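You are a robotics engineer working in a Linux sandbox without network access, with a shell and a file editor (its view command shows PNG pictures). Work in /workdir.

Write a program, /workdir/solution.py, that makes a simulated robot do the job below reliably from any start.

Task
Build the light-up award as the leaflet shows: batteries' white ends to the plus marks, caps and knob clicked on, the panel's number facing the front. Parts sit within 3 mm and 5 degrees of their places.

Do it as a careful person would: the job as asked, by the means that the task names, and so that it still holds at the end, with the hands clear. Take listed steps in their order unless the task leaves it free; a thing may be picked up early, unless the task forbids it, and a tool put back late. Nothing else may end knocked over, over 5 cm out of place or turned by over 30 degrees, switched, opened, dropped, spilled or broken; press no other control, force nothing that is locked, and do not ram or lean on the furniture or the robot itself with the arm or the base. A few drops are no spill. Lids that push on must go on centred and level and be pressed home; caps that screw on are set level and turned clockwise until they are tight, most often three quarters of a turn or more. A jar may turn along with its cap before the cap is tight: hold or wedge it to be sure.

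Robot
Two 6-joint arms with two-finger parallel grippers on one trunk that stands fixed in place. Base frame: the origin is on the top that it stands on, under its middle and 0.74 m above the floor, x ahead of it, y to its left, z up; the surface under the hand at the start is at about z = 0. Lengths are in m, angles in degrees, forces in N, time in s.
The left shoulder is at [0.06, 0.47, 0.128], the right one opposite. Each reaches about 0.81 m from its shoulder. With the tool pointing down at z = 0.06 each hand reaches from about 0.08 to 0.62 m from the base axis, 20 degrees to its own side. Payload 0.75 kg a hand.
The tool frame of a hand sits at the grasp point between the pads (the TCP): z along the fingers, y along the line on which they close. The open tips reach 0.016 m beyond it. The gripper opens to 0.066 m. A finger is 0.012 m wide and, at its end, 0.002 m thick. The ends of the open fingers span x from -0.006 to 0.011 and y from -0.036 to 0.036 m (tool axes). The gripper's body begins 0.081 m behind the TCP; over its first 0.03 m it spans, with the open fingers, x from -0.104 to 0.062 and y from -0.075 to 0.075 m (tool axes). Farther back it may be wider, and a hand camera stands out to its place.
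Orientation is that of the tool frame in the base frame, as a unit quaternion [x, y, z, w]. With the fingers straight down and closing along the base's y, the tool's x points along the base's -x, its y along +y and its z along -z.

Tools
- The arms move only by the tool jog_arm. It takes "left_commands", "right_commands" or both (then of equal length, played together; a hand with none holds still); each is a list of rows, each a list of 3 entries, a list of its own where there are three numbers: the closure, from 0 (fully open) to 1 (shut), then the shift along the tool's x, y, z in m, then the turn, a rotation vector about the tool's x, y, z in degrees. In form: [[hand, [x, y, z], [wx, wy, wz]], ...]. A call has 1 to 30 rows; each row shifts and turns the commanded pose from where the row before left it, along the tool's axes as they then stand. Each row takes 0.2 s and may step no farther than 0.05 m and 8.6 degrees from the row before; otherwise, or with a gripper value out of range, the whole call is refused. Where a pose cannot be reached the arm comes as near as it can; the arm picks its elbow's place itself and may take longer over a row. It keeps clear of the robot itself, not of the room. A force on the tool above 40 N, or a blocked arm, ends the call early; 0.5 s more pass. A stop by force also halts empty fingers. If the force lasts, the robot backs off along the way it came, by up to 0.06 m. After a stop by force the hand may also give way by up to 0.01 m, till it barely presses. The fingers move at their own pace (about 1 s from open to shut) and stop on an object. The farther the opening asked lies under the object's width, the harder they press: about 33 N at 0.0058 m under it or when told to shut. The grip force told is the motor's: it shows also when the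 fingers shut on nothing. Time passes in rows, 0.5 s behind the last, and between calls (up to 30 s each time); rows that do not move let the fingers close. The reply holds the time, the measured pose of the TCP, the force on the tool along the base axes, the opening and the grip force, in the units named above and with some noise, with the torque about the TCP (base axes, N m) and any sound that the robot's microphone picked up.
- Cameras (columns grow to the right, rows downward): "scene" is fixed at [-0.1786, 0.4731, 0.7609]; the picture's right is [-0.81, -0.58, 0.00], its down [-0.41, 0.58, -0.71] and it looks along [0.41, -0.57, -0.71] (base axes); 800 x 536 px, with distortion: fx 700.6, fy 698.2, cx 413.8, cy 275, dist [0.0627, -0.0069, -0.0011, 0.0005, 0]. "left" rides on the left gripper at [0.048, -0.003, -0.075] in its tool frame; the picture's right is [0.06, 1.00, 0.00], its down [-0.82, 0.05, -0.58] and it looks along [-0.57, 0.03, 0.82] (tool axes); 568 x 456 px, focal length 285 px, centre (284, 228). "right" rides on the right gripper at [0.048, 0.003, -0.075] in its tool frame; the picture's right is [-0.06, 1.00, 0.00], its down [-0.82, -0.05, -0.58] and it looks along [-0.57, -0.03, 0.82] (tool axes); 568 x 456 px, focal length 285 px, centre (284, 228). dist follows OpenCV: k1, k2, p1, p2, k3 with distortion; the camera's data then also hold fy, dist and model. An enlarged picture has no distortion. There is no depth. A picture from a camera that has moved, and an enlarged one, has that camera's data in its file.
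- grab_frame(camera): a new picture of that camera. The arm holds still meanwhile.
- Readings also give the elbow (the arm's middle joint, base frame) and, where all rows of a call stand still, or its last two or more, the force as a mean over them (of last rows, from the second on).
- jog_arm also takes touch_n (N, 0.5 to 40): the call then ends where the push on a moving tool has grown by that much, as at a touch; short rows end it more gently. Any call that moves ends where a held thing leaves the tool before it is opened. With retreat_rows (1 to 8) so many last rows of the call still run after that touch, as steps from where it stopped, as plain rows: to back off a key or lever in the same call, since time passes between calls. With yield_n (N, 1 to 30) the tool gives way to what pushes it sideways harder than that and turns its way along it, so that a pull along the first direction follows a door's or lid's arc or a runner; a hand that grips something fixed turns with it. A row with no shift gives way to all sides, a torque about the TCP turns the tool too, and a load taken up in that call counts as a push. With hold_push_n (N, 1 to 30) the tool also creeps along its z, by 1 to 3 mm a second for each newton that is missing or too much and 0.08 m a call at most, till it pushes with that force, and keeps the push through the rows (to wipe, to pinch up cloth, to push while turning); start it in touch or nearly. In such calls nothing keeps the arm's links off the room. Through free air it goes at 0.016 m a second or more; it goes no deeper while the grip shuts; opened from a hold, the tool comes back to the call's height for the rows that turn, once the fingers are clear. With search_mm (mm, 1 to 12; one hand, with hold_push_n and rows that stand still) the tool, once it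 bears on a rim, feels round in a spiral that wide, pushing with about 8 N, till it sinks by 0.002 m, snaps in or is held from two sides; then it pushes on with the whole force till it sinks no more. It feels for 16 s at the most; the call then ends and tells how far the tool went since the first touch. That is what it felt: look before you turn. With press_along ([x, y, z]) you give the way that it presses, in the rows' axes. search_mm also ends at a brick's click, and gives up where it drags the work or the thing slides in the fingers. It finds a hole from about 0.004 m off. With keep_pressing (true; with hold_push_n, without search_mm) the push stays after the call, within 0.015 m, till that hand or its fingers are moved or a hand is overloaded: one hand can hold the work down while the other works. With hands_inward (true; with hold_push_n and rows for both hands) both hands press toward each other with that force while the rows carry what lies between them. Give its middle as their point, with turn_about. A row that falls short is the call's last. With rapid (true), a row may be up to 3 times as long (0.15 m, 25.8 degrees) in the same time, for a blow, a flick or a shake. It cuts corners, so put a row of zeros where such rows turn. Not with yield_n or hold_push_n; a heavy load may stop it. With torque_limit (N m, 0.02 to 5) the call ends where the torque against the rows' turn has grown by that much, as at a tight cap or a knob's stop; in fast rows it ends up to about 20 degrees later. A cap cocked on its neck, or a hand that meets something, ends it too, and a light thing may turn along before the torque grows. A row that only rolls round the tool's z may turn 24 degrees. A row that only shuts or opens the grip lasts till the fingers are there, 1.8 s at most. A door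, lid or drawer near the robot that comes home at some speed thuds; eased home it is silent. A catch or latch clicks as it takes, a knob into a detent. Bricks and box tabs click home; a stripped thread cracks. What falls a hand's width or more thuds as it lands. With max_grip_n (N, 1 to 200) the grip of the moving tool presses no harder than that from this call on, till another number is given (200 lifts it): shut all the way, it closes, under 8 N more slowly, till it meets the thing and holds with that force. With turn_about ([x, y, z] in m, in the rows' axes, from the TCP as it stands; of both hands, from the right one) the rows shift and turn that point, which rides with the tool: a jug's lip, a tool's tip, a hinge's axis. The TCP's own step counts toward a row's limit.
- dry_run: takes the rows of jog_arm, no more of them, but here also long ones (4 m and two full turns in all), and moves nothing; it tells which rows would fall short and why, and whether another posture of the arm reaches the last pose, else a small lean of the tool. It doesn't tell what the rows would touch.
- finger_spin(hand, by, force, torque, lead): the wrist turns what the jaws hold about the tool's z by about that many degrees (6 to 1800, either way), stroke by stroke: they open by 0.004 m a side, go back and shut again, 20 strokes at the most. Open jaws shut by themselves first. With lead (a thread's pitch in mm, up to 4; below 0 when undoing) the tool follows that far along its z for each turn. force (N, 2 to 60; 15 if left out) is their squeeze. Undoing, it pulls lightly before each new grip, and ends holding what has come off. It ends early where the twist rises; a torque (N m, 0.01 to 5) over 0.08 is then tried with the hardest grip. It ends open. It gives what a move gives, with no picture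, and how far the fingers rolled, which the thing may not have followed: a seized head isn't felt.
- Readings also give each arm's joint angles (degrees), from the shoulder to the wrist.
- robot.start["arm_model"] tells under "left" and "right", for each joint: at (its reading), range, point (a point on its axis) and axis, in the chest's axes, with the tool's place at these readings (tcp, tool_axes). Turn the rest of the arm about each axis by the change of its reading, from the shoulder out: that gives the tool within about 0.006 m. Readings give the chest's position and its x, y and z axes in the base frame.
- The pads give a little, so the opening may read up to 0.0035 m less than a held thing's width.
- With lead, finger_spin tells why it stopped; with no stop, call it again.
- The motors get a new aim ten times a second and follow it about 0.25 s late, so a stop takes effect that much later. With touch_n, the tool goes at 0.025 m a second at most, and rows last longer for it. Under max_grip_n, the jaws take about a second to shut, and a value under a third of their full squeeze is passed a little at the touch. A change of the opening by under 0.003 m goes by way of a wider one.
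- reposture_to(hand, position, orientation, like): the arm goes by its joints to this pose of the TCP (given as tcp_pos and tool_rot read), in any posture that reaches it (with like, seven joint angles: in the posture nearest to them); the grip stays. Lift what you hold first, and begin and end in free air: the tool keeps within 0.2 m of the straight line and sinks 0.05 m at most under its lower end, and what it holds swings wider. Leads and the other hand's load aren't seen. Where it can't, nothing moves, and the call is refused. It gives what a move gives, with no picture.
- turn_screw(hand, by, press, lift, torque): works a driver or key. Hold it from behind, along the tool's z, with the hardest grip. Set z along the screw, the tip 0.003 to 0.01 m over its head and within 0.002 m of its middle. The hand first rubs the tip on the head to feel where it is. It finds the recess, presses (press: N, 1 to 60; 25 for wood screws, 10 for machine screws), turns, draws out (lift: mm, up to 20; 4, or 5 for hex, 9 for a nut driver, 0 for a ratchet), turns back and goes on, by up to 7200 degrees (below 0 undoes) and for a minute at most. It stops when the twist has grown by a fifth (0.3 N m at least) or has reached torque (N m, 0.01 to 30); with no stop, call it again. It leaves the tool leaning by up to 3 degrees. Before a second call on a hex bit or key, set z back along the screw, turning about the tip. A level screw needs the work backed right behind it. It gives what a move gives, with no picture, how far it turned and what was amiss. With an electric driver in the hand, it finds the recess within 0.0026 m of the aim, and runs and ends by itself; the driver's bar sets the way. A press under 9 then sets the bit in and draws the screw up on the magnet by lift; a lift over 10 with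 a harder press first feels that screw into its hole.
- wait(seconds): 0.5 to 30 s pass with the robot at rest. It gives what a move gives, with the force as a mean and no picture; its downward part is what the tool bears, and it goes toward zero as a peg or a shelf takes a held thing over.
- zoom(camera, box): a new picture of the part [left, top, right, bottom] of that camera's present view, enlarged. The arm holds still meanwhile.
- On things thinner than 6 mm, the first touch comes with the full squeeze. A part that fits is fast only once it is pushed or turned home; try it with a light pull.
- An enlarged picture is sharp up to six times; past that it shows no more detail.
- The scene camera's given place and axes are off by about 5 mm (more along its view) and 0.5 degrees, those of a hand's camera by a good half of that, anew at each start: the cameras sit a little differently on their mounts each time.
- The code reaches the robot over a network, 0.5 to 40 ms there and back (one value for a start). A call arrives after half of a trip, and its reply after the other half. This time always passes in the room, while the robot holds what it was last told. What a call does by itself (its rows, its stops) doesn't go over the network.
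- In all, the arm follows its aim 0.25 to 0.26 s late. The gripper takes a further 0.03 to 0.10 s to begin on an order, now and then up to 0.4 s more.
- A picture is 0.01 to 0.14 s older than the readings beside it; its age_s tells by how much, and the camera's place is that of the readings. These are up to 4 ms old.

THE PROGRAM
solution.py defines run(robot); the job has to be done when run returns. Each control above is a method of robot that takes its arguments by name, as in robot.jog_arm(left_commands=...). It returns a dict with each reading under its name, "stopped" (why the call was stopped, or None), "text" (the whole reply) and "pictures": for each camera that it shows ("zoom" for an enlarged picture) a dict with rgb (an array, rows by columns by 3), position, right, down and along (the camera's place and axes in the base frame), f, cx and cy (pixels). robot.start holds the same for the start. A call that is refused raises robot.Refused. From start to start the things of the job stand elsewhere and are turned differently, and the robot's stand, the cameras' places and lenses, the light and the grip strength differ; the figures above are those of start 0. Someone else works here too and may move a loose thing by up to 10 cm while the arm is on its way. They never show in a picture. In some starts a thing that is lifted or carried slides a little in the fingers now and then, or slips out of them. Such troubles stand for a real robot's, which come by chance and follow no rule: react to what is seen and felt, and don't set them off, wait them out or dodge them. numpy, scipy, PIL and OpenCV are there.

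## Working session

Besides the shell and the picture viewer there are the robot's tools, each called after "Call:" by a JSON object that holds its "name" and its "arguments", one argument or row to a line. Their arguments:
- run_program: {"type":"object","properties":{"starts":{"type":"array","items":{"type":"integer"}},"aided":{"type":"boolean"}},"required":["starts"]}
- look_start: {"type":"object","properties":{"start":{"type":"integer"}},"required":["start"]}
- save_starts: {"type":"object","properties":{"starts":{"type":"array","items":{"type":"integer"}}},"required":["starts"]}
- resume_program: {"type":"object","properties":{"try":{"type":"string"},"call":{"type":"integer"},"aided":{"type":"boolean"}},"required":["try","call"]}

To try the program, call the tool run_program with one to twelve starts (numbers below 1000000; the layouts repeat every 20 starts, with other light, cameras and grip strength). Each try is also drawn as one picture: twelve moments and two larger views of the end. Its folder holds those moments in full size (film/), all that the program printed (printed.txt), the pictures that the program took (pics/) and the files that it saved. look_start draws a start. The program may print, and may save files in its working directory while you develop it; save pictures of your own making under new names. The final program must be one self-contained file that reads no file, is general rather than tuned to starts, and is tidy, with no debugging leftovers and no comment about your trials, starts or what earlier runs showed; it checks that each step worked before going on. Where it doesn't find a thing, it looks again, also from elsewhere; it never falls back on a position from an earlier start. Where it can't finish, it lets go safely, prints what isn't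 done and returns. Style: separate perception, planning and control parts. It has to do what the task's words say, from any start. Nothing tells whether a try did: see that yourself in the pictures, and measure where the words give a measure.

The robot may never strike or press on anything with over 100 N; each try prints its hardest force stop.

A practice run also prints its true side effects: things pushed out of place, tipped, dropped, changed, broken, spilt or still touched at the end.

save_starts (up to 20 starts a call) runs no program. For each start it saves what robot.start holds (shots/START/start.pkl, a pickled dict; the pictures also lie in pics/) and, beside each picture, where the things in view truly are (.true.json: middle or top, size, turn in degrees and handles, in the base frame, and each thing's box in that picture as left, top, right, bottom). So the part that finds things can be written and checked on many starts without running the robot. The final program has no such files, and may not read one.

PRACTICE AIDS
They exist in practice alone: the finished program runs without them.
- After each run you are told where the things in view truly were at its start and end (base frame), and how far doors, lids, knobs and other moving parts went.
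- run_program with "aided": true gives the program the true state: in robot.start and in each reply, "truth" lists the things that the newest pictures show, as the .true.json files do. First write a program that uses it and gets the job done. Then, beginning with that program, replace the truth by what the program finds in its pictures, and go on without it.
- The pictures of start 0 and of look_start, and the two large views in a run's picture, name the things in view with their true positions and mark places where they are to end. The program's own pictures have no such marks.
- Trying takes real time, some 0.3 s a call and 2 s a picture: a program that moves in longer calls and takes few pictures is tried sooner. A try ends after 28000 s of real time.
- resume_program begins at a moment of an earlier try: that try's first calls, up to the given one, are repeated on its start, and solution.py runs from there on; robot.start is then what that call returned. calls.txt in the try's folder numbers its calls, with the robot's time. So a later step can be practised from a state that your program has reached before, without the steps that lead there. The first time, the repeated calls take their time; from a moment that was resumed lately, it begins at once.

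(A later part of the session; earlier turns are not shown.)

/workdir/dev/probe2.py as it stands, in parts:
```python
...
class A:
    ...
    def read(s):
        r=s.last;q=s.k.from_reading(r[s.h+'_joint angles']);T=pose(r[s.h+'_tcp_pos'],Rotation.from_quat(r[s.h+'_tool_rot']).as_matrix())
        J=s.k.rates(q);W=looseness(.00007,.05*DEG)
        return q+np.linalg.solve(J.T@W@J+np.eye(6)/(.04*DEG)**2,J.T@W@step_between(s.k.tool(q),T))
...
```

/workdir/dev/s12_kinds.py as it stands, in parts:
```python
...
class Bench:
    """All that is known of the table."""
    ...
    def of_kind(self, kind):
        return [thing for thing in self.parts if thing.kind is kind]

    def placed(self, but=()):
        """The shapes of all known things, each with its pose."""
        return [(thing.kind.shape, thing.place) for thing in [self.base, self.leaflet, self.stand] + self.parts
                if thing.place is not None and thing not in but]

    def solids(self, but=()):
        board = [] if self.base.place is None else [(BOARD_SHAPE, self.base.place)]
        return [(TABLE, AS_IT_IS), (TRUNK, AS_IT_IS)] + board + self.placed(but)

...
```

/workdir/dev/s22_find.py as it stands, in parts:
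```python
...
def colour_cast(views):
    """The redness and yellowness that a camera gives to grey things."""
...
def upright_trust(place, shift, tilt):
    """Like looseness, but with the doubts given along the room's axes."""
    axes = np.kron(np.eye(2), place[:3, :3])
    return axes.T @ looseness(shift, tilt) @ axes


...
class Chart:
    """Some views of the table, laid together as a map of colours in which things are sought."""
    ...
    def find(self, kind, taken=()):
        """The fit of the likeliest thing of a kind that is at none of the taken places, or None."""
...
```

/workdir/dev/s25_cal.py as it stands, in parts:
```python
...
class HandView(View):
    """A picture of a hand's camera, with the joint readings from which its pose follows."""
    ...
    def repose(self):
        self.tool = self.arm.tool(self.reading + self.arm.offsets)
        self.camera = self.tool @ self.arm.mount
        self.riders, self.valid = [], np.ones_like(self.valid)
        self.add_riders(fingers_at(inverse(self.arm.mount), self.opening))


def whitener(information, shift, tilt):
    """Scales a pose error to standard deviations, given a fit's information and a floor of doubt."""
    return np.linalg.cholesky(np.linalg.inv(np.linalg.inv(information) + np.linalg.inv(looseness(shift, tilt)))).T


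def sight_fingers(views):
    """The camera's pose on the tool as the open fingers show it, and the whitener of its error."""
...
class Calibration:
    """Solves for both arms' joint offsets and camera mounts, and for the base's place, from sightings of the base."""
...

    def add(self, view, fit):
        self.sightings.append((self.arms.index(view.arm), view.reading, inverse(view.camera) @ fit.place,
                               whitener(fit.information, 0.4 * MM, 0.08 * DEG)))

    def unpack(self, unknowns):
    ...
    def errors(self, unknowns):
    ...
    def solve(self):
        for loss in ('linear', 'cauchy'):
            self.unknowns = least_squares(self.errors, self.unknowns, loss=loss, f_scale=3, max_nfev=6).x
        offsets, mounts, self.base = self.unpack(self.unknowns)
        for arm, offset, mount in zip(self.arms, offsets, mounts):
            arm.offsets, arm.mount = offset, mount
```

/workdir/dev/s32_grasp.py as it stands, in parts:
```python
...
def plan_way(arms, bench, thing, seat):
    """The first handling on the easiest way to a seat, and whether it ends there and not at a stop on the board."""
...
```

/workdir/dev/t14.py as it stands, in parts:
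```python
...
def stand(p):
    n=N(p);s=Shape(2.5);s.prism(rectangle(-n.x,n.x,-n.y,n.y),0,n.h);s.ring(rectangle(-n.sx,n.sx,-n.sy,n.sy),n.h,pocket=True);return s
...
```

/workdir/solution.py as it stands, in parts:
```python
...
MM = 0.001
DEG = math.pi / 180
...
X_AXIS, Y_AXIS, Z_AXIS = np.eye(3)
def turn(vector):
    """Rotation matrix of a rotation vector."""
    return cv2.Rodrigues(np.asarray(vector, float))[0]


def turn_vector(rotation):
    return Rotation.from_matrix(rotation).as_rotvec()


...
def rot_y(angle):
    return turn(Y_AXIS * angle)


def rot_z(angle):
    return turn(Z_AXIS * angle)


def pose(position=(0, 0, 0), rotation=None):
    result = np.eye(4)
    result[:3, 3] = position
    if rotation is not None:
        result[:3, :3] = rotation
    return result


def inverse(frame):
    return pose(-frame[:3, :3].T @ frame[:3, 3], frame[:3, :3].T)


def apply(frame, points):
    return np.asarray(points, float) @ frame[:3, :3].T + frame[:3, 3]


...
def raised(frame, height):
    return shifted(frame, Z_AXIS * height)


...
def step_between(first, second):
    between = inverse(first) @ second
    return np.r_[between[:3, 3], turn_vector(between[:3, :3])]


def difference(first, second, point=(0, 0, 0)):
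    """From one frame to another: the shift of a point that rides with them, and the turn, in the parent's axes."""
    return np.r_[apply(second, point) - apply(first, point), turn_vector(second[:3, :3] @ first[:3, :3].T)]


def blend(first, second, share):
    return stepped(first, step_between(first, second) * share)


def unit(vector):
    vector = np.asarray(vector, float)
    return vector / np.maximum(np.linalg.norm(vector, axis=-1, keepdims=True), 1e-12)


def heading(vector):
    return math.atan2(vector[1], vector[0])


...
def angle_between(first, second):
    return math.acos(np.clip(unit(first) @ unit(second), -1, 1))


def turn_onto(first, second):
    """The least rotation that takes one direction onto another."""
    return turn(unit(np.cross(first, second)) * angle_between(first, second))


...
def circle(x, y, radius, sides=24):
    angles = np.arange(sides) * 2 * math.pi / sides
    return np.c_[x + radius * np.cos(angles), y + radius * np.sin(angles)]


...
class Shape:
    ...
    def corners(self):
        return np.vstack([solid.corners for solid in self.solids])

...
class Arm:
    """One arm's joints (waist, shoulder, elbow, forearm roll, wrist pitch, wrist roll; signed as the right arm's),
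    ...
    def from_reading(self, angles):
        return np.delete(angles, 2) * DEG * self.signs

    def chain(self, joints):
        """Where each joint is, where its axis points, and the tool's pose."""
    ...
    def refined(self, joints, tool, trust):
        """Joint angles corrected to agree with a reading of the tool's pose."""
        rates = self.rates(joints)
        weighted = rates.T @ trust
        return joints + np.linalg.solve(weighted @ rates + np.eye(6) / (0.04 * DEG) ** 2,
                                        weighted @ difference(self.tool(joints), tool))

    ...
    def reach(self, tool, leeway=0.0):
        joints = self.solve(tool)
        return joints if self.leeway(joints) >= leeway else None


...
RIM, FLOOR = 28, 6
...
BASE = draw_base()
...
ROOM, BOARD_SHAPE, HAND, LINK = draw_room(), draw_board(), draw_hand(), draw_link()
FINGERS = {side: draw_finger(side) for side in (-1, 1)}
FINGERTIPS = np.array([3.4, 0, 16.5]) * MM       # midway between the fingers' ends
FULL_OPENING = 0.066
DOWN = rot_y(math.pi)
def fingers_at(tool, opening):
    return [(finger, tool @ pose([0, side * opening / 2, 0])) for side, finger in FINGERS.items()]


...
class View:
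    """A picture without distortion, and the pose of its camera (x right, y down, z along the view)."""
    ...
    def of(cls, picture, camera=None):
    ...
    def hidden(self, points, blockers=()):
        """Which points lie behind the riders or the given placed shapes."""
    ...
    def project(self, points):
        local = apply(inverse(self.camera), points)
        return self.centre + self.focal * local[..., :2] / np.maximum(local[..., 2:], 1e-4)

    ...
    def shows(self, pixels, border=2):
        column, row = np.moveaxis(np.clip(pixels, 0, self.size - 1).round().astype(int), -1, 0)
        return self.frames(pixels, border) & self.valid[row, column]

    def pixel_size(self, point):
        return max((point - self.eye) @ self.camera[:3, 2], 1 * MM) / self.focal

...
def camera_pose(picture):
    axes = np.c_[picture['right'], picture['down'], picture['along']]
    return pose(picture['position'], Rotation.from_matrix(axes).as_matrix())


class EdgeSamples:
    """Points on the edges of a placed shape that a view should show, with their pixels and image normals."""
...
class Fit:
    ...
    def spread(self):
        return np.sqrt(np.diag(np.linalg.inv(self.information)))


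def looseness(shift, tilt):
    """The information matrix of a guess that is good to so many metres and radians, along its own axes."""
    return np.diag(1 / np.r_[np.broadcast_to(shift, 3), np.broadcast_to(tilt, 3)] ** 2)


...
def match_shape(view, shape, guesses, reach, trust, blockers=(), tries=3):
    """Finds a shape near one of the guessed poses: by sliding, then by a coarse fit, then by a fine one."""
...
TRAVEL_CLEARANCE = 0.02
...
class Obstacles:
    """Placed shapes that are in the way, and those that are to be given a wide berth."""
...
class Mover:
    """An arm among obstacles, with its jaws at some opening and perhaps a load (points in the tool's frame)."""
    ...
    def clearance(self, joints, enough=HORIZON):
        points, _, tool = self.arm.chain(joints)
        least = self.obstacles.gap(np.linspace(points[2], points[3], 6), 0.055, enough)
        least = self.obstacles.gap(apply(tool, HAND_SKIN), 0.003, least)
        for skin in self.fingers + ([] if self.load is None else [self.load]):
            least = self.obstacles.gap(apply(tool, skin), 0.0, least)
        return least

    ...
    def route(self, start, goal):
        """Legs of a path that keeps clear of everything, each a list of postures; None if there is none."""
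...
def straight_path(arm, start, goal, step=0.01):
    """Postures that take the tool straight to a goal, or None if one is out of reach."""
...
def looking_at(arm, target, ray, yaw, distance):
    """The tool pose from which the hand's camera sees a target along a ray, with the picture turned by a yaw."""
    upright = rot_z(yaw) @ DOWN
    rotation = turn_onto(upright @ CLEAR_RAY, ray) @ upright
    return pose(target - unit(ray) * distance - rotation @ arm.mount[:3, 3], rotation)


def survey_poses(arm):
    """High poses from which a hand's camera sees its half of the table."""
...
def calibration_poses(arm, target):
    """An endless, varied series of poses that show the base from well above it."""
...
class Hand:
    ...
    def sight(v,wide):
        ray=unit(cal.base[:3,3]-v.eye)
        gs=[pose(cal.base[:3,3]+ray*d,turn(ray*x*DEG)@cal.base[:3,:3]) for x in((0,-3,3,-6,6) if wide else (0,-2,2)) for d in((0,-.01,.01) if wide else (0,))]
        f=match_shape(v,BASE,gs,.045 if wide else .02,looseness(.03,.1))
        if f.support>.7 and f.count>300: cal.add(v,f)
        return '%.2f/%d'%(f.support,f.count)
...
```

```bash
cd /workdir/dev && cat > s40_hand.py <<'E'


# ======================================================================================================================
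# Control: one soft arm with its gripper and camera
# ======================================================================================================================

class Setback(Exception):
    """A step did not go as planned; the job looks again and repeats it."""


class Hand:
    """Moves an arm in true poses: it keeps track of the command and of the joints' friction."""

    PLAY = np.array([0.3, 2.1, 0.7, 0.4, 0.55, 0.4]) * DEG          # a turning joint trails its command by half of this
    SCATTER = np.array([0.04, 0.13, 0.1, 0.1, 0.12, 0.12]) * DEG    # a nudged joint sticks and slips by about this
    DROOP = np.array([0, 0.3, 0.2, 0, 0, 0]) * DEG
    STIFFNESS = np.array([90, 430, 400, 80, 73, 20])                # N m / rad
    SHOULDER_FRICTION = 1.7                                         # N m, as it shows in the force reading
    TOUCH = 3.5                                                     # N

    def __init__(self, robot, side):
        self.robot, self.side = robot, side
        self.arm = Arm(side, robot.start)
        self.sounds = []
        self.take(robot.start)
        self.command, self.way, self.lost = self.reading.copy(), np.zeros(6), False
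        self.closure = 0.0
        self.lens = View.of(robot.start['pictures'][side])
        self.given_mount = inverse(self.arm.tool(self.reading)) @ self.lens.camera
        self.arm.mount = self.given_mount.copy()
        self.held, self.hold = None, None       # the thing in the fingers, and its pose in the tool's frame

    # ---- readings

    def take(self, reply):
        """Keeps a reply's readings; joints and pose, each rounded, together give finer joint angles."""
        tool = pose(reply[f'{self.side}_tcp_pos'], Rotation.from_quat(reply[f'{self.side}_tool_rot']).as_matrix())
        self.reading = self.arm.refined(self.arm.from_reading(reply[f'{self.side}_joint angles']), tool,
                                        looseness(0.07 * MM, 0.05 * DEG))
        self.width = reply[f'{self.side}_width']
        self.force = np.array(reply.get(f'{self.side}_mean force', reply[f'{self.side}_force']))
        self.sounds += [str(value) for name, value in reply.items() if 'sound' in name or 'heard' in name]

    @property
    def joints(self):
        return self.reading + self.arm.offsets

    @property
    def tool(self):
        return self.arm.tool(self.joints)

    @property
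    def bearing(self):
        """The force with which the tool bears down on something, beyond what the shoulder's friction explains."""
        lever = self.arm.rates(self.joints)[:3, 1]
        return (-lever @ self.force - self.SHOULDER_FRICTION) / max(abs(lever[2]), 0.1)

    def body(self):
        points, _, tool = self.arm.chain(self.joints)
        links = [(LINK, pose(start, turn_onto(Z_AXIS, end - start))) for start, end in (points[1:3], points[2:4])]
        return [(HAND, tool)] + fingers_at(tool, self.width) + links

    def load(self):
        return [(self.held.kind.shape, self.tool @ self.hold)] if self.held else []

    # ---- pictures

    def look(self, box=None):
        if box is None:
            picture = self.robot.grab_frame(camera=self.side)['pictures'][self.side]
        else:
            picture = self.robot.zoom(camera=self.side, box=box)['pictures']['zoom']
        self.reading = self.arm.refined(self.reading, camera_pose(picture) @ inverse(self.given_mount),
                                        looseness(0.01 * MM, 0.005 * DEG))
        return HandView(picture, self.arm, self.reading, self.width)

    def look_at(self, points, margin):
        """A picture of some points and a margin around them, enlarged as far as they allow."""
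        self.lens.camera, size = self.tool @ self.arm.mount, self.lens.size
        pixels, border = self.lens.project(points), margin / self.lens.pixel_size(points.mean(axis=0))
        low, high = np.clip([pixels.min(axis=0) - border, pixels.max(axis=0) + border], 0, size)
        share = max(((high - low) / size).max(), 1 / 6)
        if share > 0.85:
            return self.look()
        corner = np.clip((low + high - share * size) / 2, 0, (1 - share) * size)
        return self.look([int(value) for value in (*corner, *(corner + share * size))])

    # ---- moves

    def send(self, commands, rest=1, **options):
        """Plays a list of commanded postures as rows, then so many rows that stand still."""
        rows, tool = [], self.arm.tool(self.command)
        for joints in commands:
            goal = self.arm.tool(joints)
            step = step_between(tool, goal)
            count = math.ceil(max(np.linalg.norm(step[:3]) / 0.045, np.linalg.norm(step[3:]) / (8.4 * DEG), 1e-6))
            for part in [blend(tool, goal, (index + 1) / count) for index in range(count)]:
                step = step_between(tool, part)
                rows.append([self.closure, step[:3].tolist(), (step[3:] / DEG).tolist()])
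                tool = part
            self.command = joints
        rows += [[self.closure, [0, 0, 0], [0, 0, 0]]] * rest
        for first in range(0, len(rows), 30):
            reply = self.robot.jog_arm(**{f'{self.side}_commands': rows[first:first + 30]}, **options)
            self.take(reply)
            trouble = reply['stopped'] or next((text for name, text in reply.items() if 'out of reach' in name), None)
            if trouble:
                self.command, self.way, self.lost = self.reading.copy(), np.zeros(6), True
                raise Setback(f'the {self.side} arm stopped: {trouble}')

    def follow(self, *legs):
        """Runs along lists of postures, pausing between them, each joint commanded ahead by what friction takes."""
        commands, before = [], self.joints
        for leg in legs:
            for joints in leg:
                self.way = np.where(np.abs(joints - before) > 0.05 * DEG, np.sign(joints - before), self.way)
                commands.append(joints - self.arm.offsets - self.DROOP + 0.45 * self.way * self.PLAY)
                before = joints
            commands.append(commands[-1])
        self.send(commands)
        if self.bearing < 2:
            self.command = self.command + (0.9 if self.lost else 0.2) * (self.joints - before)
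            self.lost = False

    def slide(self, goal):
        path = straight_path(self.arm, self.joints, goal)
        if path is None:
            raise Setback(f'the {self.side} arm cannot reach its goal')
        self.follow(path)

    def rise(self, height):
        self.slide(raised(self.tool, height))

    def nudge(self, change):
        """Turns joints by small amounts; one that turns back is first taken through most of its friction."""
        way = np.sign(change) * (np.abs(change) > 0.01 * DEG)
        turning_back = (way != 0) & (way != self.way)
        self.way = np.where(way != 0, way, self.way)
        self.send([self.command + change + 0.55 * turning_back * way * self.PLAY])

    def miss(self, goal, point, tolerance, height):
        """How far the tool is from standing a height above a goal, and how each joint changes that, in tolerances.

        Above is meant along the shoulder's arc, so that the shoulder alone can bring the tool down on the goal."""
        rates, up = self.arm.rates(self.joints, point), np.eye(6)[2]
        slant = np.eye(6) - np.outer(rates[:, 1] / rates[2, 1] - up, up)
        error = slant @ difference(self.tool, goal, point) + up * height
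        return error / tolerance, slant @ rates / tolerance[:, None]

    def aim(self, goal, point, tolerance, height=0.0, rounds=8):
        """Nudges as few joints as will do, until a point on the tool stands a height above its place in a goal."""
        for _ in range(rounds):
            error, rates = self.miss(goal, point, tolerance, height)
            if np.linalg.norm(error) < 1:
                return True
            options = []
            for used in itertools.product((0, 1), repeat=6):
                change = np.linalg.lstsq(rates * used, error, rcond=1e-6)[0] * used
                left = np.sum((error - rates @ change) ** 2) + 0.5 * np.sum((rates * self.SCATTER * used) ** 2)
                options.append((left if any(used) else math.inf, change))
            self.nudge(min(options, key=lambda option: option[0])[1])
        return False

    def sink(self, depth):
        """Lowers the tool by the shoulder alone."""
        self.nudge(np.eye(6)[1] * depth / -self.arm.rates(self.joints)[2, 1])

    def push_down(self, force, floor):
        """Moves the tool straight down until it bears with a force, though not below a floor; then eases off."""
        unloaded = self.command
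        for _ in range(30):
            if self.bearing >= force or self.tool[2, 3] < floor:
                break
            rates = self.arm.rates(self.joints)
            if self.bearing < self.TOUCH:
                self.nudge(np.linalg.solve(rates, np.eye(6)[2] * -2.5 * MM))
                unloaded = self.command
            else:
                self.send([self.command - rates[2] * min(force + 1 - self.bearing, 6) / self.STIFFNESS])
        lowest = self.tool
        if self.command is not unloaded:
            self.send([unloaded])
        return lowest

    # ---- the gripper

    def open_to(self, width):
        self.held = None
        self.closure = float(np.clip(1 - width / FULL_OPENING, 0, 1))
        self.send([], rest=2)

    def shut(self):
        self.closure = 1.0
        self.send([], rest=3)
E
cat > s50_crew.py <<'E'


# ======================================================================================================================
# Control: both arms at the table, getting about and looking around
# ======================================================================================================================

class Crew:
    """The two hands: one works while the other waits to the side, or watches."""

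    def __init__(self, robot, bench):
        self.robot, self.bench = robot, bench
        self.hands = [Hand(robot, side) for side in ('left', 'right')]
        self.arms = [hand.arm for hand in self.hands]

    def other(self, hand):
        return self.hands[1 - self.hands.index(hand)]

    def mover(self, hand):
        other = self.other(hand)
        obstacles = Obstacles(self.bench.solids(but=[hand.held, other.held]), other.body() + other.load())
        return Mover(hand.arm, obstacles, hand.width, apply(hand.hold, hand.held.kind.skin) if hand.held else None)

    def try_going(self, hand, tool):
        goal = hand.arm.reach(tool, -2 * DEG)
        legs = goal is not None and self.mover(hand).route(hand.joints, goal)
        if legs:
            hand.follow(*legs)
        return bool(legs)

    def go(self, hand, tool):
        if not self.try_going(hand, tool):
            self.park(self.other(hand))
            self.park(hand)
            if not self.try_going(hand, tool):
                raise Setback(f'the {hand.side} arm finds no free way')

    def park(self, hand):
        place = pose([0.27, hand.arm.shoulder[1], 0.28], DOWN)
        if np.linalg.norm(difference(hand.tool, place)[:3]) > 0.04:
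            self.try_going(hand, place)

    def tour(self, hand, tools, count=99):
        """Pictures from up to so many of some poses."""
        self.park(self.other(hand))
        hand.open_to(FULL_OPENING)
        return list(itertools.islice((hand.look() for tool in tools if self.try_going(hand, tool)), count))


class Scout:
    """Calibrates the arms and finds the things."""

    def __init__(self, crew):
        self.crew, self.bench = crew, crew.bench

    def survey(self):
        for hand in self.crew.hands:
            self.crew.park(hand)
        tours = [self.crew.tour(hand, survey_poses(hand.arm)) for hand in self.crew.hands]
        for hand, views in zip(self.crew.hands, tours):
            self.bench.casts[hand.side] = colour_cast(views)
        views = tours[0] + tours[1]
        calibration = self.calibrate_roughly(tours)
        self.place_fixtures(views)
        for hand in self.crew.hands[::-1]:
            poses = calibration_poses(hand.arm, self.bench.base.place[:3, 3])
            for count in (2, 5):
                for view in self.crew.tour(hand, poses, count):
                    calibration.sight(view, calibration.base)
                    views.append(view)
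                calibration.solve()
        self.bench.base.place = calibration.base
        self.place_fixtures(views)
        chart = Chart(self.bench, views)
        for thing in self.bench.parts:
            self.place(thing, chart)

    def calibrate_roughly(self, tours):
        fits = [Chart(self.bench, views).find(BASE_KIND) for views in tours]
        while not any(fits):
            raise Setback('the base is not to be seen')
        best = max(filter(None, fits), key=lambda fit: fit.support * fit.count)
        calibration = Calibration(self.crew.arms, best.place)
        for fit, views in zip(fits, tours):
            calibration.fingers[views[0].arm] = sight_fingers(views)
            for view in views:
                calibration.sight(view, (fit or best).place)
        calibration.solve()
        self.bench.base.place = calibration.base
        return calibration

    def place_fixtures(self, views):
        for view in views:
            view.repose()
        self.bench.leaflet.place = None
        for thing in (self.bench.leaflet, self.bench.stand):
            self.place(thing, Chart(self.bench, views))
        self.bench.of_kind(PANEL)[0].place = self.bench.stand.place

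    def place(self, thing, chart):
        if thing.kind is PANEL:
            return True
        taken = [other.place for other in self.bench.of_kind(thing.kind)
                 if other is not thing and other.place is not None]
        fit = chart.find(thing.kind, taken)
        if fit:
            thing.place = levelled(fit.place) if thing.kind in (LEAFLET, STAND) else upright(thing.kind, fit.place)
        return fit is not None

    def search(self, thing):
        """Looks for a thing around where it last was, then all over the table."""
        last, thing.place = thing.place, None
        if last is not None:
            hand = min(self.crew.hands, key=lambda hand: np.linalg.norm(hand.arm.shoulder - last[:3, 3]))
            views = self.crew.tour(hand, calibration_poses(hand.arm, last[:3, 3]), 4)
            if views and self.place(thing, Chart(self.bench, views, (last[:2, 3] - 0.22, last[:2, 3] + 0.22))):
                return
        views = [view for hand in self.crew.hands for view in self.crew.tour(hand, survey_poses(hand.arm))]
        if not self.place(thing, Chart(self.bench, views)):
            raise Setback(f'the {thing.kind.name} is not to be seen')


def levelled(place):
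    return pose(place[:3, 3], rot_z(heading(place[:3, 0])))


def upright(kind, place):
    """The pose of a thing, with a battery's arbitrary roll taken out."""
    if kind is not BATTERY:
        return place
    return place @ pose(rotation=rot_y(math.atan2(place[2, 0], place[2, 2])))
E
cat > s55_gauge.py <<'E'


# ======================================================================================================================
# Perception: measuring a part against its seat
# ======================================================================================================================

def measure(view, shape, guess, reach, trust, blockers=(), yaws=(0,)):
    guesses = [pose(guess[:3, 3], rot_z(yaw * DEG) @ guess[:3, :3]) for yaw in yaws]
    return match_shape(view, shape, guesses, reach, trust, blockers)


class Gauge:
    """Keeps track of where the base is for one hand, and of how a part sits in that hand."""

    def __init__(self, crew, hand):
        self.crew, self.bench, self.hand = crew, crew.bench, hand
        self.base = self.bench.base.place
        self.trust = looseness(3 * MM, 1.5 * DEG)

    def built_in(self, base):
        return [(thing.kind.shape, base @ thing.seat) for thing in self.bench.parts if thing.seat is not None]

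    def find_base(self, view, base, blockers):
        """The base's pose in a view, by its own edges or, once that is on, by those of the cover."""
        cover = self.bench.of_kind(COVER)[0]
        shape, offset = (BASE, AS_IT_IS) if cover.seat is None else (COVER.shape, cover.seat)
        others = [placed for placed in self.built_in(base) if placed[0] is not shape]
        fit = measure(view, shape, base @ offset, 7 * MM, looseness(3 * MM, 1 * DEG), others + blockers)
        if fit.support < 0.45 or fit.count < 40:
            raise Setback('the base is not where it should be')
        return fit.place @ inverse(offset)

    def by_own_eye(self, holding=True):
        hand = self.hand
        if holding:
            weigh_up(hand)
        self.base = self.find_base(hand.look(), self.base, hand.load())

    def by_spectator(self):
        hand, spectator = self.hand, self.crew.other(self.hand)
        shape, place = hand.load()[0]
        low = apply(place, shape.corners()[shape.corners()[:, 2] < 0.04])
        view = spectator.look_at(np.vstack([low, apply(self.base, COVER.shape.corners())]), 0.015)
        base = self.find_base(view, self.base, hand.body() + hand.load())
        guess = base @ inverse(self.base) @ place
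        fit = measure(view, shape, guess, 6 * MM, self.trust, hand.body())
        if fit.support < 0.4:
            raise Setback(f'the {hand.held.kind.name} is not where it should be')
        hand.hold = hand.hold @ inverse(guess) @ fit.place
        self.trust = np.linalg.inv(np.linalg.inv(fit.information) + np.linalg.inv(looseness(0.4 * MM, 0.2 * DEG)))


def weigh_up(hand):
    """Measures how the held part sits between the fingers."""
    shape, place = hand.load()[0]
    view = hand.look_at(apply(place, shape.corners()), 6 * MM)
    place = view.tool @ hand.hold
    axes = np.kron(np.eye(2), hand.hold[:3, :3])
    trust = axes.T @ looseness(np.array([1.5, 1, 1.2]) * MM, np.array([1, 1.5, 1]) * DEG) @ axes
    fit = measure(view, shape, place, 4 * MM, trust)
    if fit.support < 0.4:
        raise Setback(f'the {hand.held.kind.name} does not sit in the fingers as it should')
    hand.hold = inverse(view.tool) @ fit.place


def spectator_poses(mover, target, azimuth, subjects, blockers):
    """Poses from which an arm's camera has a good side view of placed shapes, best first."""
    points = np.vstack([apply(place, shape.edges[::7, :3]) for shape, place in subjects])
    options = []
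    for swing, dip, distance, yaw in itertools.product((0, -15, 15, -30, 30), (28, 38, 48), (0.22, 0.27, 0.33),
                                                       range(0, 360, 45)):
        ray = rot_z(azimuth + swing * DEG) @ rot_y(dip * DEG) @ X_AXIS
        tool = looking_at(mover.arm, target, ray, yaw * DEG, distance)
        joints = mover.arm.reach(tool, 3 * DEG)
        if joints is not None:
            options.append(((swing / 20) ** 2 + ((dip - 28) / 15) ** 2 + ((distance - 0.2) / 0.07) ** 2, joints, tool))
    for _, joints, tool in sorted(options, key=lambda option: option[0]):
        if mover.clearance(joints) > TRAVEL_CLEARANCE:
            eye = View(np.zeros((1, 1, 3), np.uint8), tool @ mover.arm.mount, 1, (0, 0),
                       riders=fingers_at(inverse(mover.arm.mount), FULL_OPENING))
            if eye.hidden(points, blockers).mean() < 0.3:
                yield tool
E
cat > s60_job.py <<'E'


# ======================================================================================================================
# The job
# ======================================================================================================================

def tolerance(sideways, upward, tilt, yaw):
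    return np.array([sideways * MM, sideways * MM, upward * MM, tilt * DEG, tilt * DEG, yaw * DEG])


def squared_up(hold, grip):
    """A part's pose in the tool's frame once the jaws have centred it and turned it flat against them."""
    across = grip.tool[:3, 1]
    rotation = turn_onto(hold[:3, :3] @ across, Y_AXIS) @ hold[:3, :3]
    pinched = apply(grip.tool, FINGERTIPS)
    return pose(apply(hold, pinched) * [1, 0, 1] - rotation @ pinched, rotation)


class Builder:
    def __init__(self, robot):
        self.bench = Bench()
        self.crew = Crew(robot, self.bench)
        self.scout = Scout(self.crew)

    def build(self):
        if self.bench.base.place is None:
            self.scout.survey()
        for kind in ORDER:
            for seat in kind.seats:
                if not any(thing.seat is not None and np.linalg.norm(thing.seat[:3, 3] - seat[:3, 3]) < 0.01
                           for thing in self.bench.of_kind(kind)):
                    self.install(kind, seat)
        for hand in self.crew.hands:
            self.crew.park(hand)

    def install(self, kind, seat):
        for _ in range(3):
            loose = [thing for thing in self.bench.of_kind(kind) if thing.seat is None]
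            try:
                for thing in loose:
                    if thing.place is None:
                        self.scout.search(thing)
                goal = self.bench.base.place @ seat
                ways = [(thing, *plan_way(self.crew.arms, self.bench, thing, goal)) for thing in loose]
                thing, handling, direct = min(ways, key=lambda way: way[1].cost + 5 * (not way[2]) if way[1] else 99)
                if handling is None:
                    raise Setback(f'no hand can get at the {kind.name}')
                hand = self.crew.hands[self.crew.arms.index(handling.arm)]
                self.crew.park(self.crew.other(hand))
                if not self.pick(hand, thing, handling):
                    self.scout.search(thing)
                elif direct:
                    self.insert(hand, thing, handling)
                    return
                else:
                    self.set_down(hand, thing, handling)
            except Setback as setback:
                print(setback)
                raise

    def pick(self, hand, thing, handling):
        kind, grip, start = thing.kind, handling.grip, handling.start
        hand.open_to(grip.width + APPROACH_GAP)
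        shape = STAND.shape if kind is PANEL else kind.shape
        for _ in range(3):
            self.crew.go(hand, raised(start @ grip.tool, HOVER))
            view = hand.look_at(apply(start, shape.corners()), 0.016)
            trust = upright_trust(start, [0.01, 0.01, 0.003], np.array([1.5, 1.5, 6]) * DEG)
            fit = measure(view, shape, start, 0.013, trust, self.bench.placed(but=[thing, self.bench.stand]),
                          (0, -5, 5) if len(kind.twins) < 3 else (0,))
            if fit.support < 0.55:
                return False
            shift, start = difference(start, fit.place, kind.middle), upright(kind, fit.place)
            thing.place = start
            if np.linalg.norm(shift[:3]) < 6 * MM and np.linalg.norm(shift[3:]) < 6 * DEG:
                break
        goal = start @ grip.tool
        hand.slide(raised(goal, 0.02))
        hand.slide(raised(goal, 2 * MM))
        hand.aim(goal, FINGERTIPS, tolerance(1.8, 1.2, 2.5, 2.5), rounds=5)
        hand.shut()
        if abs(hand.width + 0.0015 - grip.width) > 0.0035:
            raise Setback(f'the fingers did not get the {kind.name}')
        hand.held, hand.hold = thing, squared_up(inverse(hand.tool) @ start, grip)
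        hand.rise(HOVER if kind is PANEL else 0.025)
        if kind is not PANEL:
            weigh_up(hand)
        return True

    def set_down(self, hand, thing, handling):
        goal = handling.goal @ inverse(hand.hold)
        self.crew.go(hand, raised(goal, 0.03))
        hand.slide(raised(goal, 3 * MM))
        hand.push_down(hand.TOUCH, goal[2, 3] - 8 * MM)
        thing.place = hand.tool @ hand.hold
        hand.open_to(handling.grip.width + RELEASE_GAP)
        hand.rise(HOVER)

    def watch(self, gauge, azimuth):
        hand, spectator = gauge.hand, self.crew.other(gauge.hand)
        spectator.open_to(FULL_OPENING)
        target = apply(gauge.base, [0.01, 0, 0.045])
        subjects = [(COVER.shape, raised(gauge.base, RIM * MM))]
        poses = spectator_poses(self.crew.mover(spectator), target, azimuth, subjects, hand.body())
        if not any(self.crew.try_going(spectator, tool) for tool in itertools.islice(poses, 6)):
            raise Setback('the other hand cannot get a view')

    def insert(self, hand, thing, handling):
        kind, gauge = thing.kind, Gauge(self.crew, hand)
        seat = inverse(self.bench.base.place) @ handling.goal
        watched = kind in (COVER, PANEL)
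        fine = tolerance(0.45, 3, 1.5, 0.4 if kind.radius > 0.05 else 1.5 if kind is BATTERY else 10)

        def entry():
            return gauge.base @ raised(seat, kind.lead_in) @ inverse(hand.hold)

        self.crew.go(hand, raised(entry(), 0.025))
        if watched:
            side = -np.sign(self.crew.other(hand).arm.shoulder[1])
            self.watch(gauge, side * 25 * DEG)
            gauge.by_spectator()
            hand.slide(raised(entry(), 0.008))
            gauge.by_spectator()
            self.watch(gauge, side * 85 * DEG)
        look = gauge.by_spectator if watched else gauge.by_own_eye
        look()
        for attempt in range(4):
            hand.slide(raised(entry(), 5 * MM))
            look()
            point = apply(hand.hold, kind.middle * [1, 1, 0] - (7 * MM * Z_AXIS if kind is BATTERY else 0))
            for height in (4 * MM, 2 * MM):
                hand.aim(entry(), point, fine, height)
                if height > 3 * MM:
                    look()
            while hand.bearing < hand.TOUCH and difference(hand.tool, entry(), point)[2] < 3.5 * MM:
                hand.sink(2 * MM)
            depth = difference(hand.tool, entry(), point)[2]
            look()
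            if depth > 3 * MM:
                break
        else:
            raise Setback(f'the {kind.name} does not go in')
        lowest = hand.push_down(kind.push, entry()[2, 3] - kind.lead_in - 8 * MM)
        look()
        hand.open_to(handling.grip.width + RELEASE_GAP)
        thing.seat, thing.place = seat, self.bench.base.place @ seat
        hand.rise(HOVER)
        self.check(hand, thing, gauge)
        if watched:
            self.crew.park(self.crew.other(hand))

    def check(self, hand, thing, gauge):
        view = hand.look()
        base = gauge.find_base(view, gauge.base, [])
        fit = measure(view, thing.kind.shape, base @ thing.seat, 6 * MM, looseness(3 * MM, 3 * DEG),
                      [(BASE, base)] if thing.kind in (BAR, BATTERY) else [])
        return step_between(base @ thing.seat, fit.place)


def run(robot):
    Builder(robot).build()
E
python - <<'E'
s=open('/workdir/dev/s25_cal.py').read()
s=s.replace('''    def add(self, view, fit):
        self.sightings.append((self.arms.index(view.arm), view.reading, inverse(view.camera) @ fit.place,
                               whitener(fit.information, 0.4 * MM, 0.08 * DEG)))
''','''    def sight(self, view, guess):
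        """Adds a view, if it shows the base near a guessed pose."""
        if view.shows(view.project(apply(guess, BASE.edges[:, :3]))).mean() < 0.45:
            return
        ray = unit(guess[:3, 3] - view.eye)
        guesses = [pose(guess[:3, 3] + ray * depth, turn(ray * roll * DEG) @ guess[:3, :3])
                   for roll in (0, -3, 3, -6, 6) for depth in (0, -0.012, 0.012)]
        fit = match_shape(view, BASE, guesses, 0.04, looseness(0.03, 6 * DEG))
        if fit.support > 0.72 and fit.count > 300:
            self.sightings.append((self.arms.index(view.arm), view.reading, inverse(view.camera) @ fit.place,
                                   whitener(fit.information, 0.4 * MM, 0.08 * DEG)))
''')
open('/workdir/dev/s25_cal.py','w').write(s)
E
cat > dbg.py <<'E'


# ---- development wrapper (not part of the final program)
import pickle,os,time,json
np.set_printoptions(precision=2,suppress=True,linewidth=200)
_log=open('log.txt','w',buffering=1);_S=dict(calls=0,pic=0,job=None)
def L(*a): print('[%d]'%_S['calls'],*a,file=_log)
class _R:
    def __init__(s,r): s.r=r;s.start=r.start;s.Refused=r.Refused
    def __getattr__(s,n):
        def f(**k):
            _S['calls']+=1;rep=getattr(s.r,n)(**k)
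            new=set(rep)-_S.setdefault('keys',set(rep));_S['keys']|=new
            for x in new: L('NEWKEY',x,str(rep[x])[:200])
            if rep['stopped']: L('STOPPED',rep['stopped'])
            for x in rep:
                if 'sound' in x or 'heard' in x: L('SOUND',rep[x])
            _S['truth']=rep.get('truth')
            return rep
        return f
def _wrap(o,name,after=None,before=None):
    g=o is None;f=globals()[name] if g else getattr(o,name)
    def w(*a,**k):
        if before: before(*a,**k)
        r=f(*a,**k)
        if after: after(r,*a,**k)
        return r
    globals().__setitem__(name,w) if g else setattr(o,name,w)
def _name(shape): return next((k.name.split()[-1] for k in ORDER+(BASE_KIND,STAND,LEAFLET) if k.shape is shape),'?')
def _fit(fit,view,shape,guess,reach,trust,blockers=(),*a,**k):
    _S['pic']+=1;d=difference(guess,fit.place)
    L('  fit#%d %s sup %.2f n %d d'%(_S['pic'],_name(shape),fit.support,fit.count),np.r_[d[:3]/MM,d[3:]/DEG].round(1),'sd',(fit.spread()[:3]/MM))
    im=view.rgb[...,::-1].copy()
    for u in EdgeSamples(view,shape,fit.place,blockers).pixels: cv2.circle(im,tuple((u*16).round().astype(int).tolist()),12,(0,255,0),-1,cv2.LINE_AA,4)
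    os.makedirs('fits',exist_ok=True);cv2.imwrite('fits/%03d.jpg'%_S['pic'],im)
    pickle.dump(dict(png=cv2.imencode('.png',view.rgb)[1],camera=view.camera,focal=view.focal,centre=view.centre,tool=getattr(view,'tool',None),opening=getattr(view,'opening',None),source=view.source,shape=_name(shape),guess=guess,place=fit.place,trust=trust,reach=reach,
        blockers=[(_name(s) if _name(s)!='?' else 'hand' if s is HAND else 'link' if s is LINK else 'f1' if s is FINGERS[1] else 'f-1',p) for s,p in blockers]),open('fits/%03d.pkl'%_S['pic'],'wb'))
_wrap(None,'measure',_fit)
def _sent(r,h,*a,**k):
    x=''
    if h.held: x=' part %s'%(apply(inverse(_S['gauge'].base if _S.get('gauge') and _S['gauge'].hand is h else _S['job'].bench.base.place),(h.tool@h.hold)[:3,3])/MM).round(1)
    L('   ',h.side[0],_S.get('what',''),(h.tool[:3,3]/MM).round(1),'b %.1f w %.1f'%(h.bearing,h.width/MM)+x)
_wrap(Hand,'send',_sent)
for _n in('follow','aim','sink','push_down','open_to','shut'): _wrap(Hand,_n,before=lambda *a,_n=_n,**k:_S.update(what=_n))
_wrap(Hand,'aim',lambda r,h,g,p,t,height=0,**k:L('  aimed',r,h.miss(g,p,t,height)[0]*t/np.r_[[MM]*3,[DEG]*3]))
_wrap(Gauge,'__init__',lambda r,g,*a:_S.update(gauge=g))
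def _rel(r,g,*a,**k):
    p=inverse(g.base)@g.hand.tool@g.hand.hold;L('  REL',(p[:3,3]/MM).round(2),(turn_vector(p[:3,:3]@rot_z(-round(heading(p[:3,0])/math.pi)*math.pi))/DEG).round(1))
_wrap(Gauge,'by_own_eye',_rel);_wrap(Gauge,'by_spectator',_rel)
_wrap(None,'weigh_up',lambda r,h:L('  hold',(h.hold[:3,3]/MM)))
_wrap(Builder,'check',lambda r,*a:L('CHECK',r))
_wrap(Builder,'pick',before=lambda b,h,t,p:L('PICK',t.kind.name,h.side,'tilt %.0f cost %.1f'%(angle_between(p.grip.tool[:3,2],-Z_AXIS)/DEG,p.cost),t.place[:3,3]/MM))
_wrap(Scout,'search',lambda r,s,t:L('FOUND',t.kind.name,t.place[:3,3]/MM),lambda s,t:L('SEARCH',t.kind.name))
_wrap(Calibration,'solve',lambda r,c:L('cal',len(c.sightings),'rms %.2f'%np.sqrt((c.errors(c.unknowns)[27:]**2).mean()),c.base[:3,3]/MM))
_wrap(Scout,'survey',lambda r,s:[L('at',t.kind.name,None if t.place is None else (t.place[:3,3]/MM).round()) for t in [s.bench.leaflet]+s.bench.parts])
_wrap(Setback,'__init__',lambda r,s,*a:L('SETBACK',*a))
def _snap(b,kind,seat):
    L('INSTALL',kind.name,seat[:3,3]/MM,'cpu %.0f'%time.process_time());B=b.bench;_S['gauge']=None
    pickle.dump(dict(calls=_S['calls'],casts=B.casts,things=[(t.place,t.seat) for t in [B.base,B.leaflet,B.stand]+B.parts],start=_S['start'],
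        hands=[(h.arm.offsets,h.arm.mount,{k:getattr(h,k) for k in('reading','command','way','lost','closure','given_mount','width','force')}) for h in b.crew.hands]),open('snap_%d.pkl'%_S['calls'],'wb'))
_wrap(Builder,'install',before=_snap)
_init=Builder.__init__
def _restore(b,robot):
    path=json.load(open('/workdir/dev/resume.json')) if robot.start['time']>1 else None
    if path: d=pickle.load(open(path,'rb'));robot.start=d['start']
    _S['start']={k:v for k,v in robot.start.items() if k!='truth'}
    _init(b,robot);_S['job']=b
    if path:
        B=b.bench;B.casts=d['casts'];_S['calls']=d['calls']
        for t,(p,s) in zip([B.base,B.leaflet,B.stand]+B.parts,d['things']): t.place,t.seat=p,s
        for h,(o,m,x) in zip(b.crew.hands,d['hands']): h.arm.offsets,h.arm.mount=o,m;h.__dict__.update(x)
Builder.__init__=_restore
_run=run
def run(robot):
    try: _run(_R(robot))
    except Exception:
        import traceback;L(traceback.format_exc());print(traceback.format_exc()[-400:])
    L('END cpu %.0f'%time.process_time())
E
cat > mk.sh <<'E'
#!/bin/bash
cd /workdir/dev
cat s[0-9][0-9]_*.py > final.py
if [ "$1" = final ]; then cp final.py ../solution.py; else cat final.py dbg.py > ../solution.py; fi
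cd .. && python -c "import solution" && wc -l dev/final.py; rm -rf __pycache__
E
chmod +x mk.sh; ls s[0-9]*; ./mk.sh
```

```text
s00_head.py
s05_kin.py
s10_kit.py
s11_parts.py
s12_kinds.py
s20_fit.py
s22_find.py
s25_cal.py
s30_plan.py
s32_grasp.py
s40_hand.py
s50_crew.py
s55_gauge.py
s60_job.py
1879 dev/final.py
```

Call:
{"name": "run_program", "arguments": {
  "starts": [103,115]
}}

```text
start 103: the program ran to its end; ended at 298 s after 216 calls; force stops 0; side effects: ls cell0 is still touched; picture: runs/010_start103/film.png
truly, at the start (base frame, m): led bar middle [0.365, 0.065, 0.023], turned 83.0 degrees; slotted cover middle [0.338, -0.319, 0.033], turned 30.0 degrees; engraved panel middle [0.392, 0.25, 0.082], turned -90.0 degrees; teal battery middle [0.134, -0.048, 0.022], turned -6.0 degrees; teal battery middle [0.175, 0.259, 0.022], turned 68.0 degrees; dome cap middle [0.174, -0.09, 0.022], turned 68.0 degrees; dome cap middle [0.192, -0.24, 0.022], turned -90.0 degrees; dimmer knob middle [0.192, -0.31, 0.023], turned -90.0 degrees; light base middle [0.257, 0.0, 0.038], turned -90.0 degrees; light kit board middle [0.277, 0.0, 0.019], turned -90.0 degrees; light-up award leaflet middle [0.558, 0.0, 0.133], turned -90.0 degrees
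truly, at the end (base frame, m): led bar middle [0.276, -0.001, 0.029], turned 90.0 degrees; slotted cover middle [0.338, -0.319, 0.033], turned 30.0 degrees; engraved panel middle [0.392, 0.25, 0.082], turned -90.0 degrees; teal battery middle [0.242, 0.025, 0.039], turned -90.0 degrees; dome cap middle [0.174, -0.09, 0.022], turned 68.0 degrees; dome cap middle [0.192, -0.24, 0.022], turned -90.0 degrees; dimmer knob middle [0.192, -0.31, 0.023], turned -90.0 degrees; light base middle [0.258, -0.001, 0.038], turned -90.0 degrees; light kit board middle [0.277, 0.0, 0.019], turned -90.0 degrees; light-up award leaflet middle [0.558, 0.0, 0.133], turned -90.0 degrees
the battery does not go in
", line 1750, in build
    self.install(kind, seat)
    ~~~~~~~~~~~~^^^^^^^^^^^^
  File "solution.py", line 1904, in w
    r=f(*a,**k)
  File "solution.py", line 1771, in install
    self.insert(hand, thing, handling)
    ~~~~~~~~~~~^^^^^^^^^^^^^^^^^^^^^^^
  File "solution.py", line 1860, in insert
    raise Setback(f'the {kind.name} does not go in')
<run_path>.Setback: the battery does not go in

start 115: the program ran to its end; ended at 168 s after 75 calls; force stops 0; side effects: none; picture: runs/010_start115/film.png
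truly, at the start (base frame, m): led bar middle [0.355, 0.099, 0.023], turned 108.0 degrees; slotted cover middle [0.333, -0.173, 0.033], turned 170.0 degrees; engraved panel middle [0.392, 0.25, 0.082], turned -90.0 degrees; teal battery middle [0.436, 0.15, 0.022], turned -76.0 degrees; teal battery middle [0.261, 0.232, 0.022], turned -132.0 degrees; dome cap middle [0.196, -0.209, 0.022], turned -141.0 degrees; dome cap middle [0.197, -0.257, 0.022], turned 81.0 degrees; dimmer knob middle [0.202, -0.321, 0.023], turned 96.0 degrees; light base middle [0.257, 0.0, 0.038], turned -90.0 degrees; light kit board middle [0.277, 0.0, 0.019], turned -90.0 degrees; light-up award leaflet middle [0.573, 0.081, 0.133], turned -92.0 degrees
truly, at the end (base frame, m): led bar middle [0.355, 0.099, 0.023], turned 108.0 degrees; slotted cover middle [0.333, -0.173, 0.033], turned 170.0 degrees; engraved panel middle [0.392, 0.25, 0.082], turned -90.0 degrees; teal battery middle [0.436, 0.15, 0.022], turned -76.0 degrees; teal battery middle [0.261, 0.232, 0.022], turned -132.0 degrees; dome cap middle [0.196, -0.209, 0.022], turned -141.0 degrees; dome cap middle [0.197, -0.257, 0.022], turned 81.0 degrees; dimmer knob middle [0.202, -0.321, 0.023], turned 96.0 degrees; light base middle [0.257, 0.0, 0.038], turned -90.0 degrees; light kit board middle [0.277, 0.0, 0.019], turned -90.0 degrees; light-up award leaflet middle [0.573, 0.081, 0.133], turned -92.0 degrees
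no hand can get at the LED bar
  File "solution.py", line 1879, in run
    Builder(robot).build()
    ~~~~~~~~~~~~~~~~~~~~^^
  File "solution.py", line 1750, in build
    self.install(kind, seat)
    ~~~~~~~~~~~~^^^^^^^^^^^^
  File "solution.py", line 1904, in w
    r=f(*a,**k)
  File "solution.py", line 1765, in install
    raise Setback(f'no hand can get at the {kind.name}')
<run_path>.Setback: no hand can get at the LED bar
```

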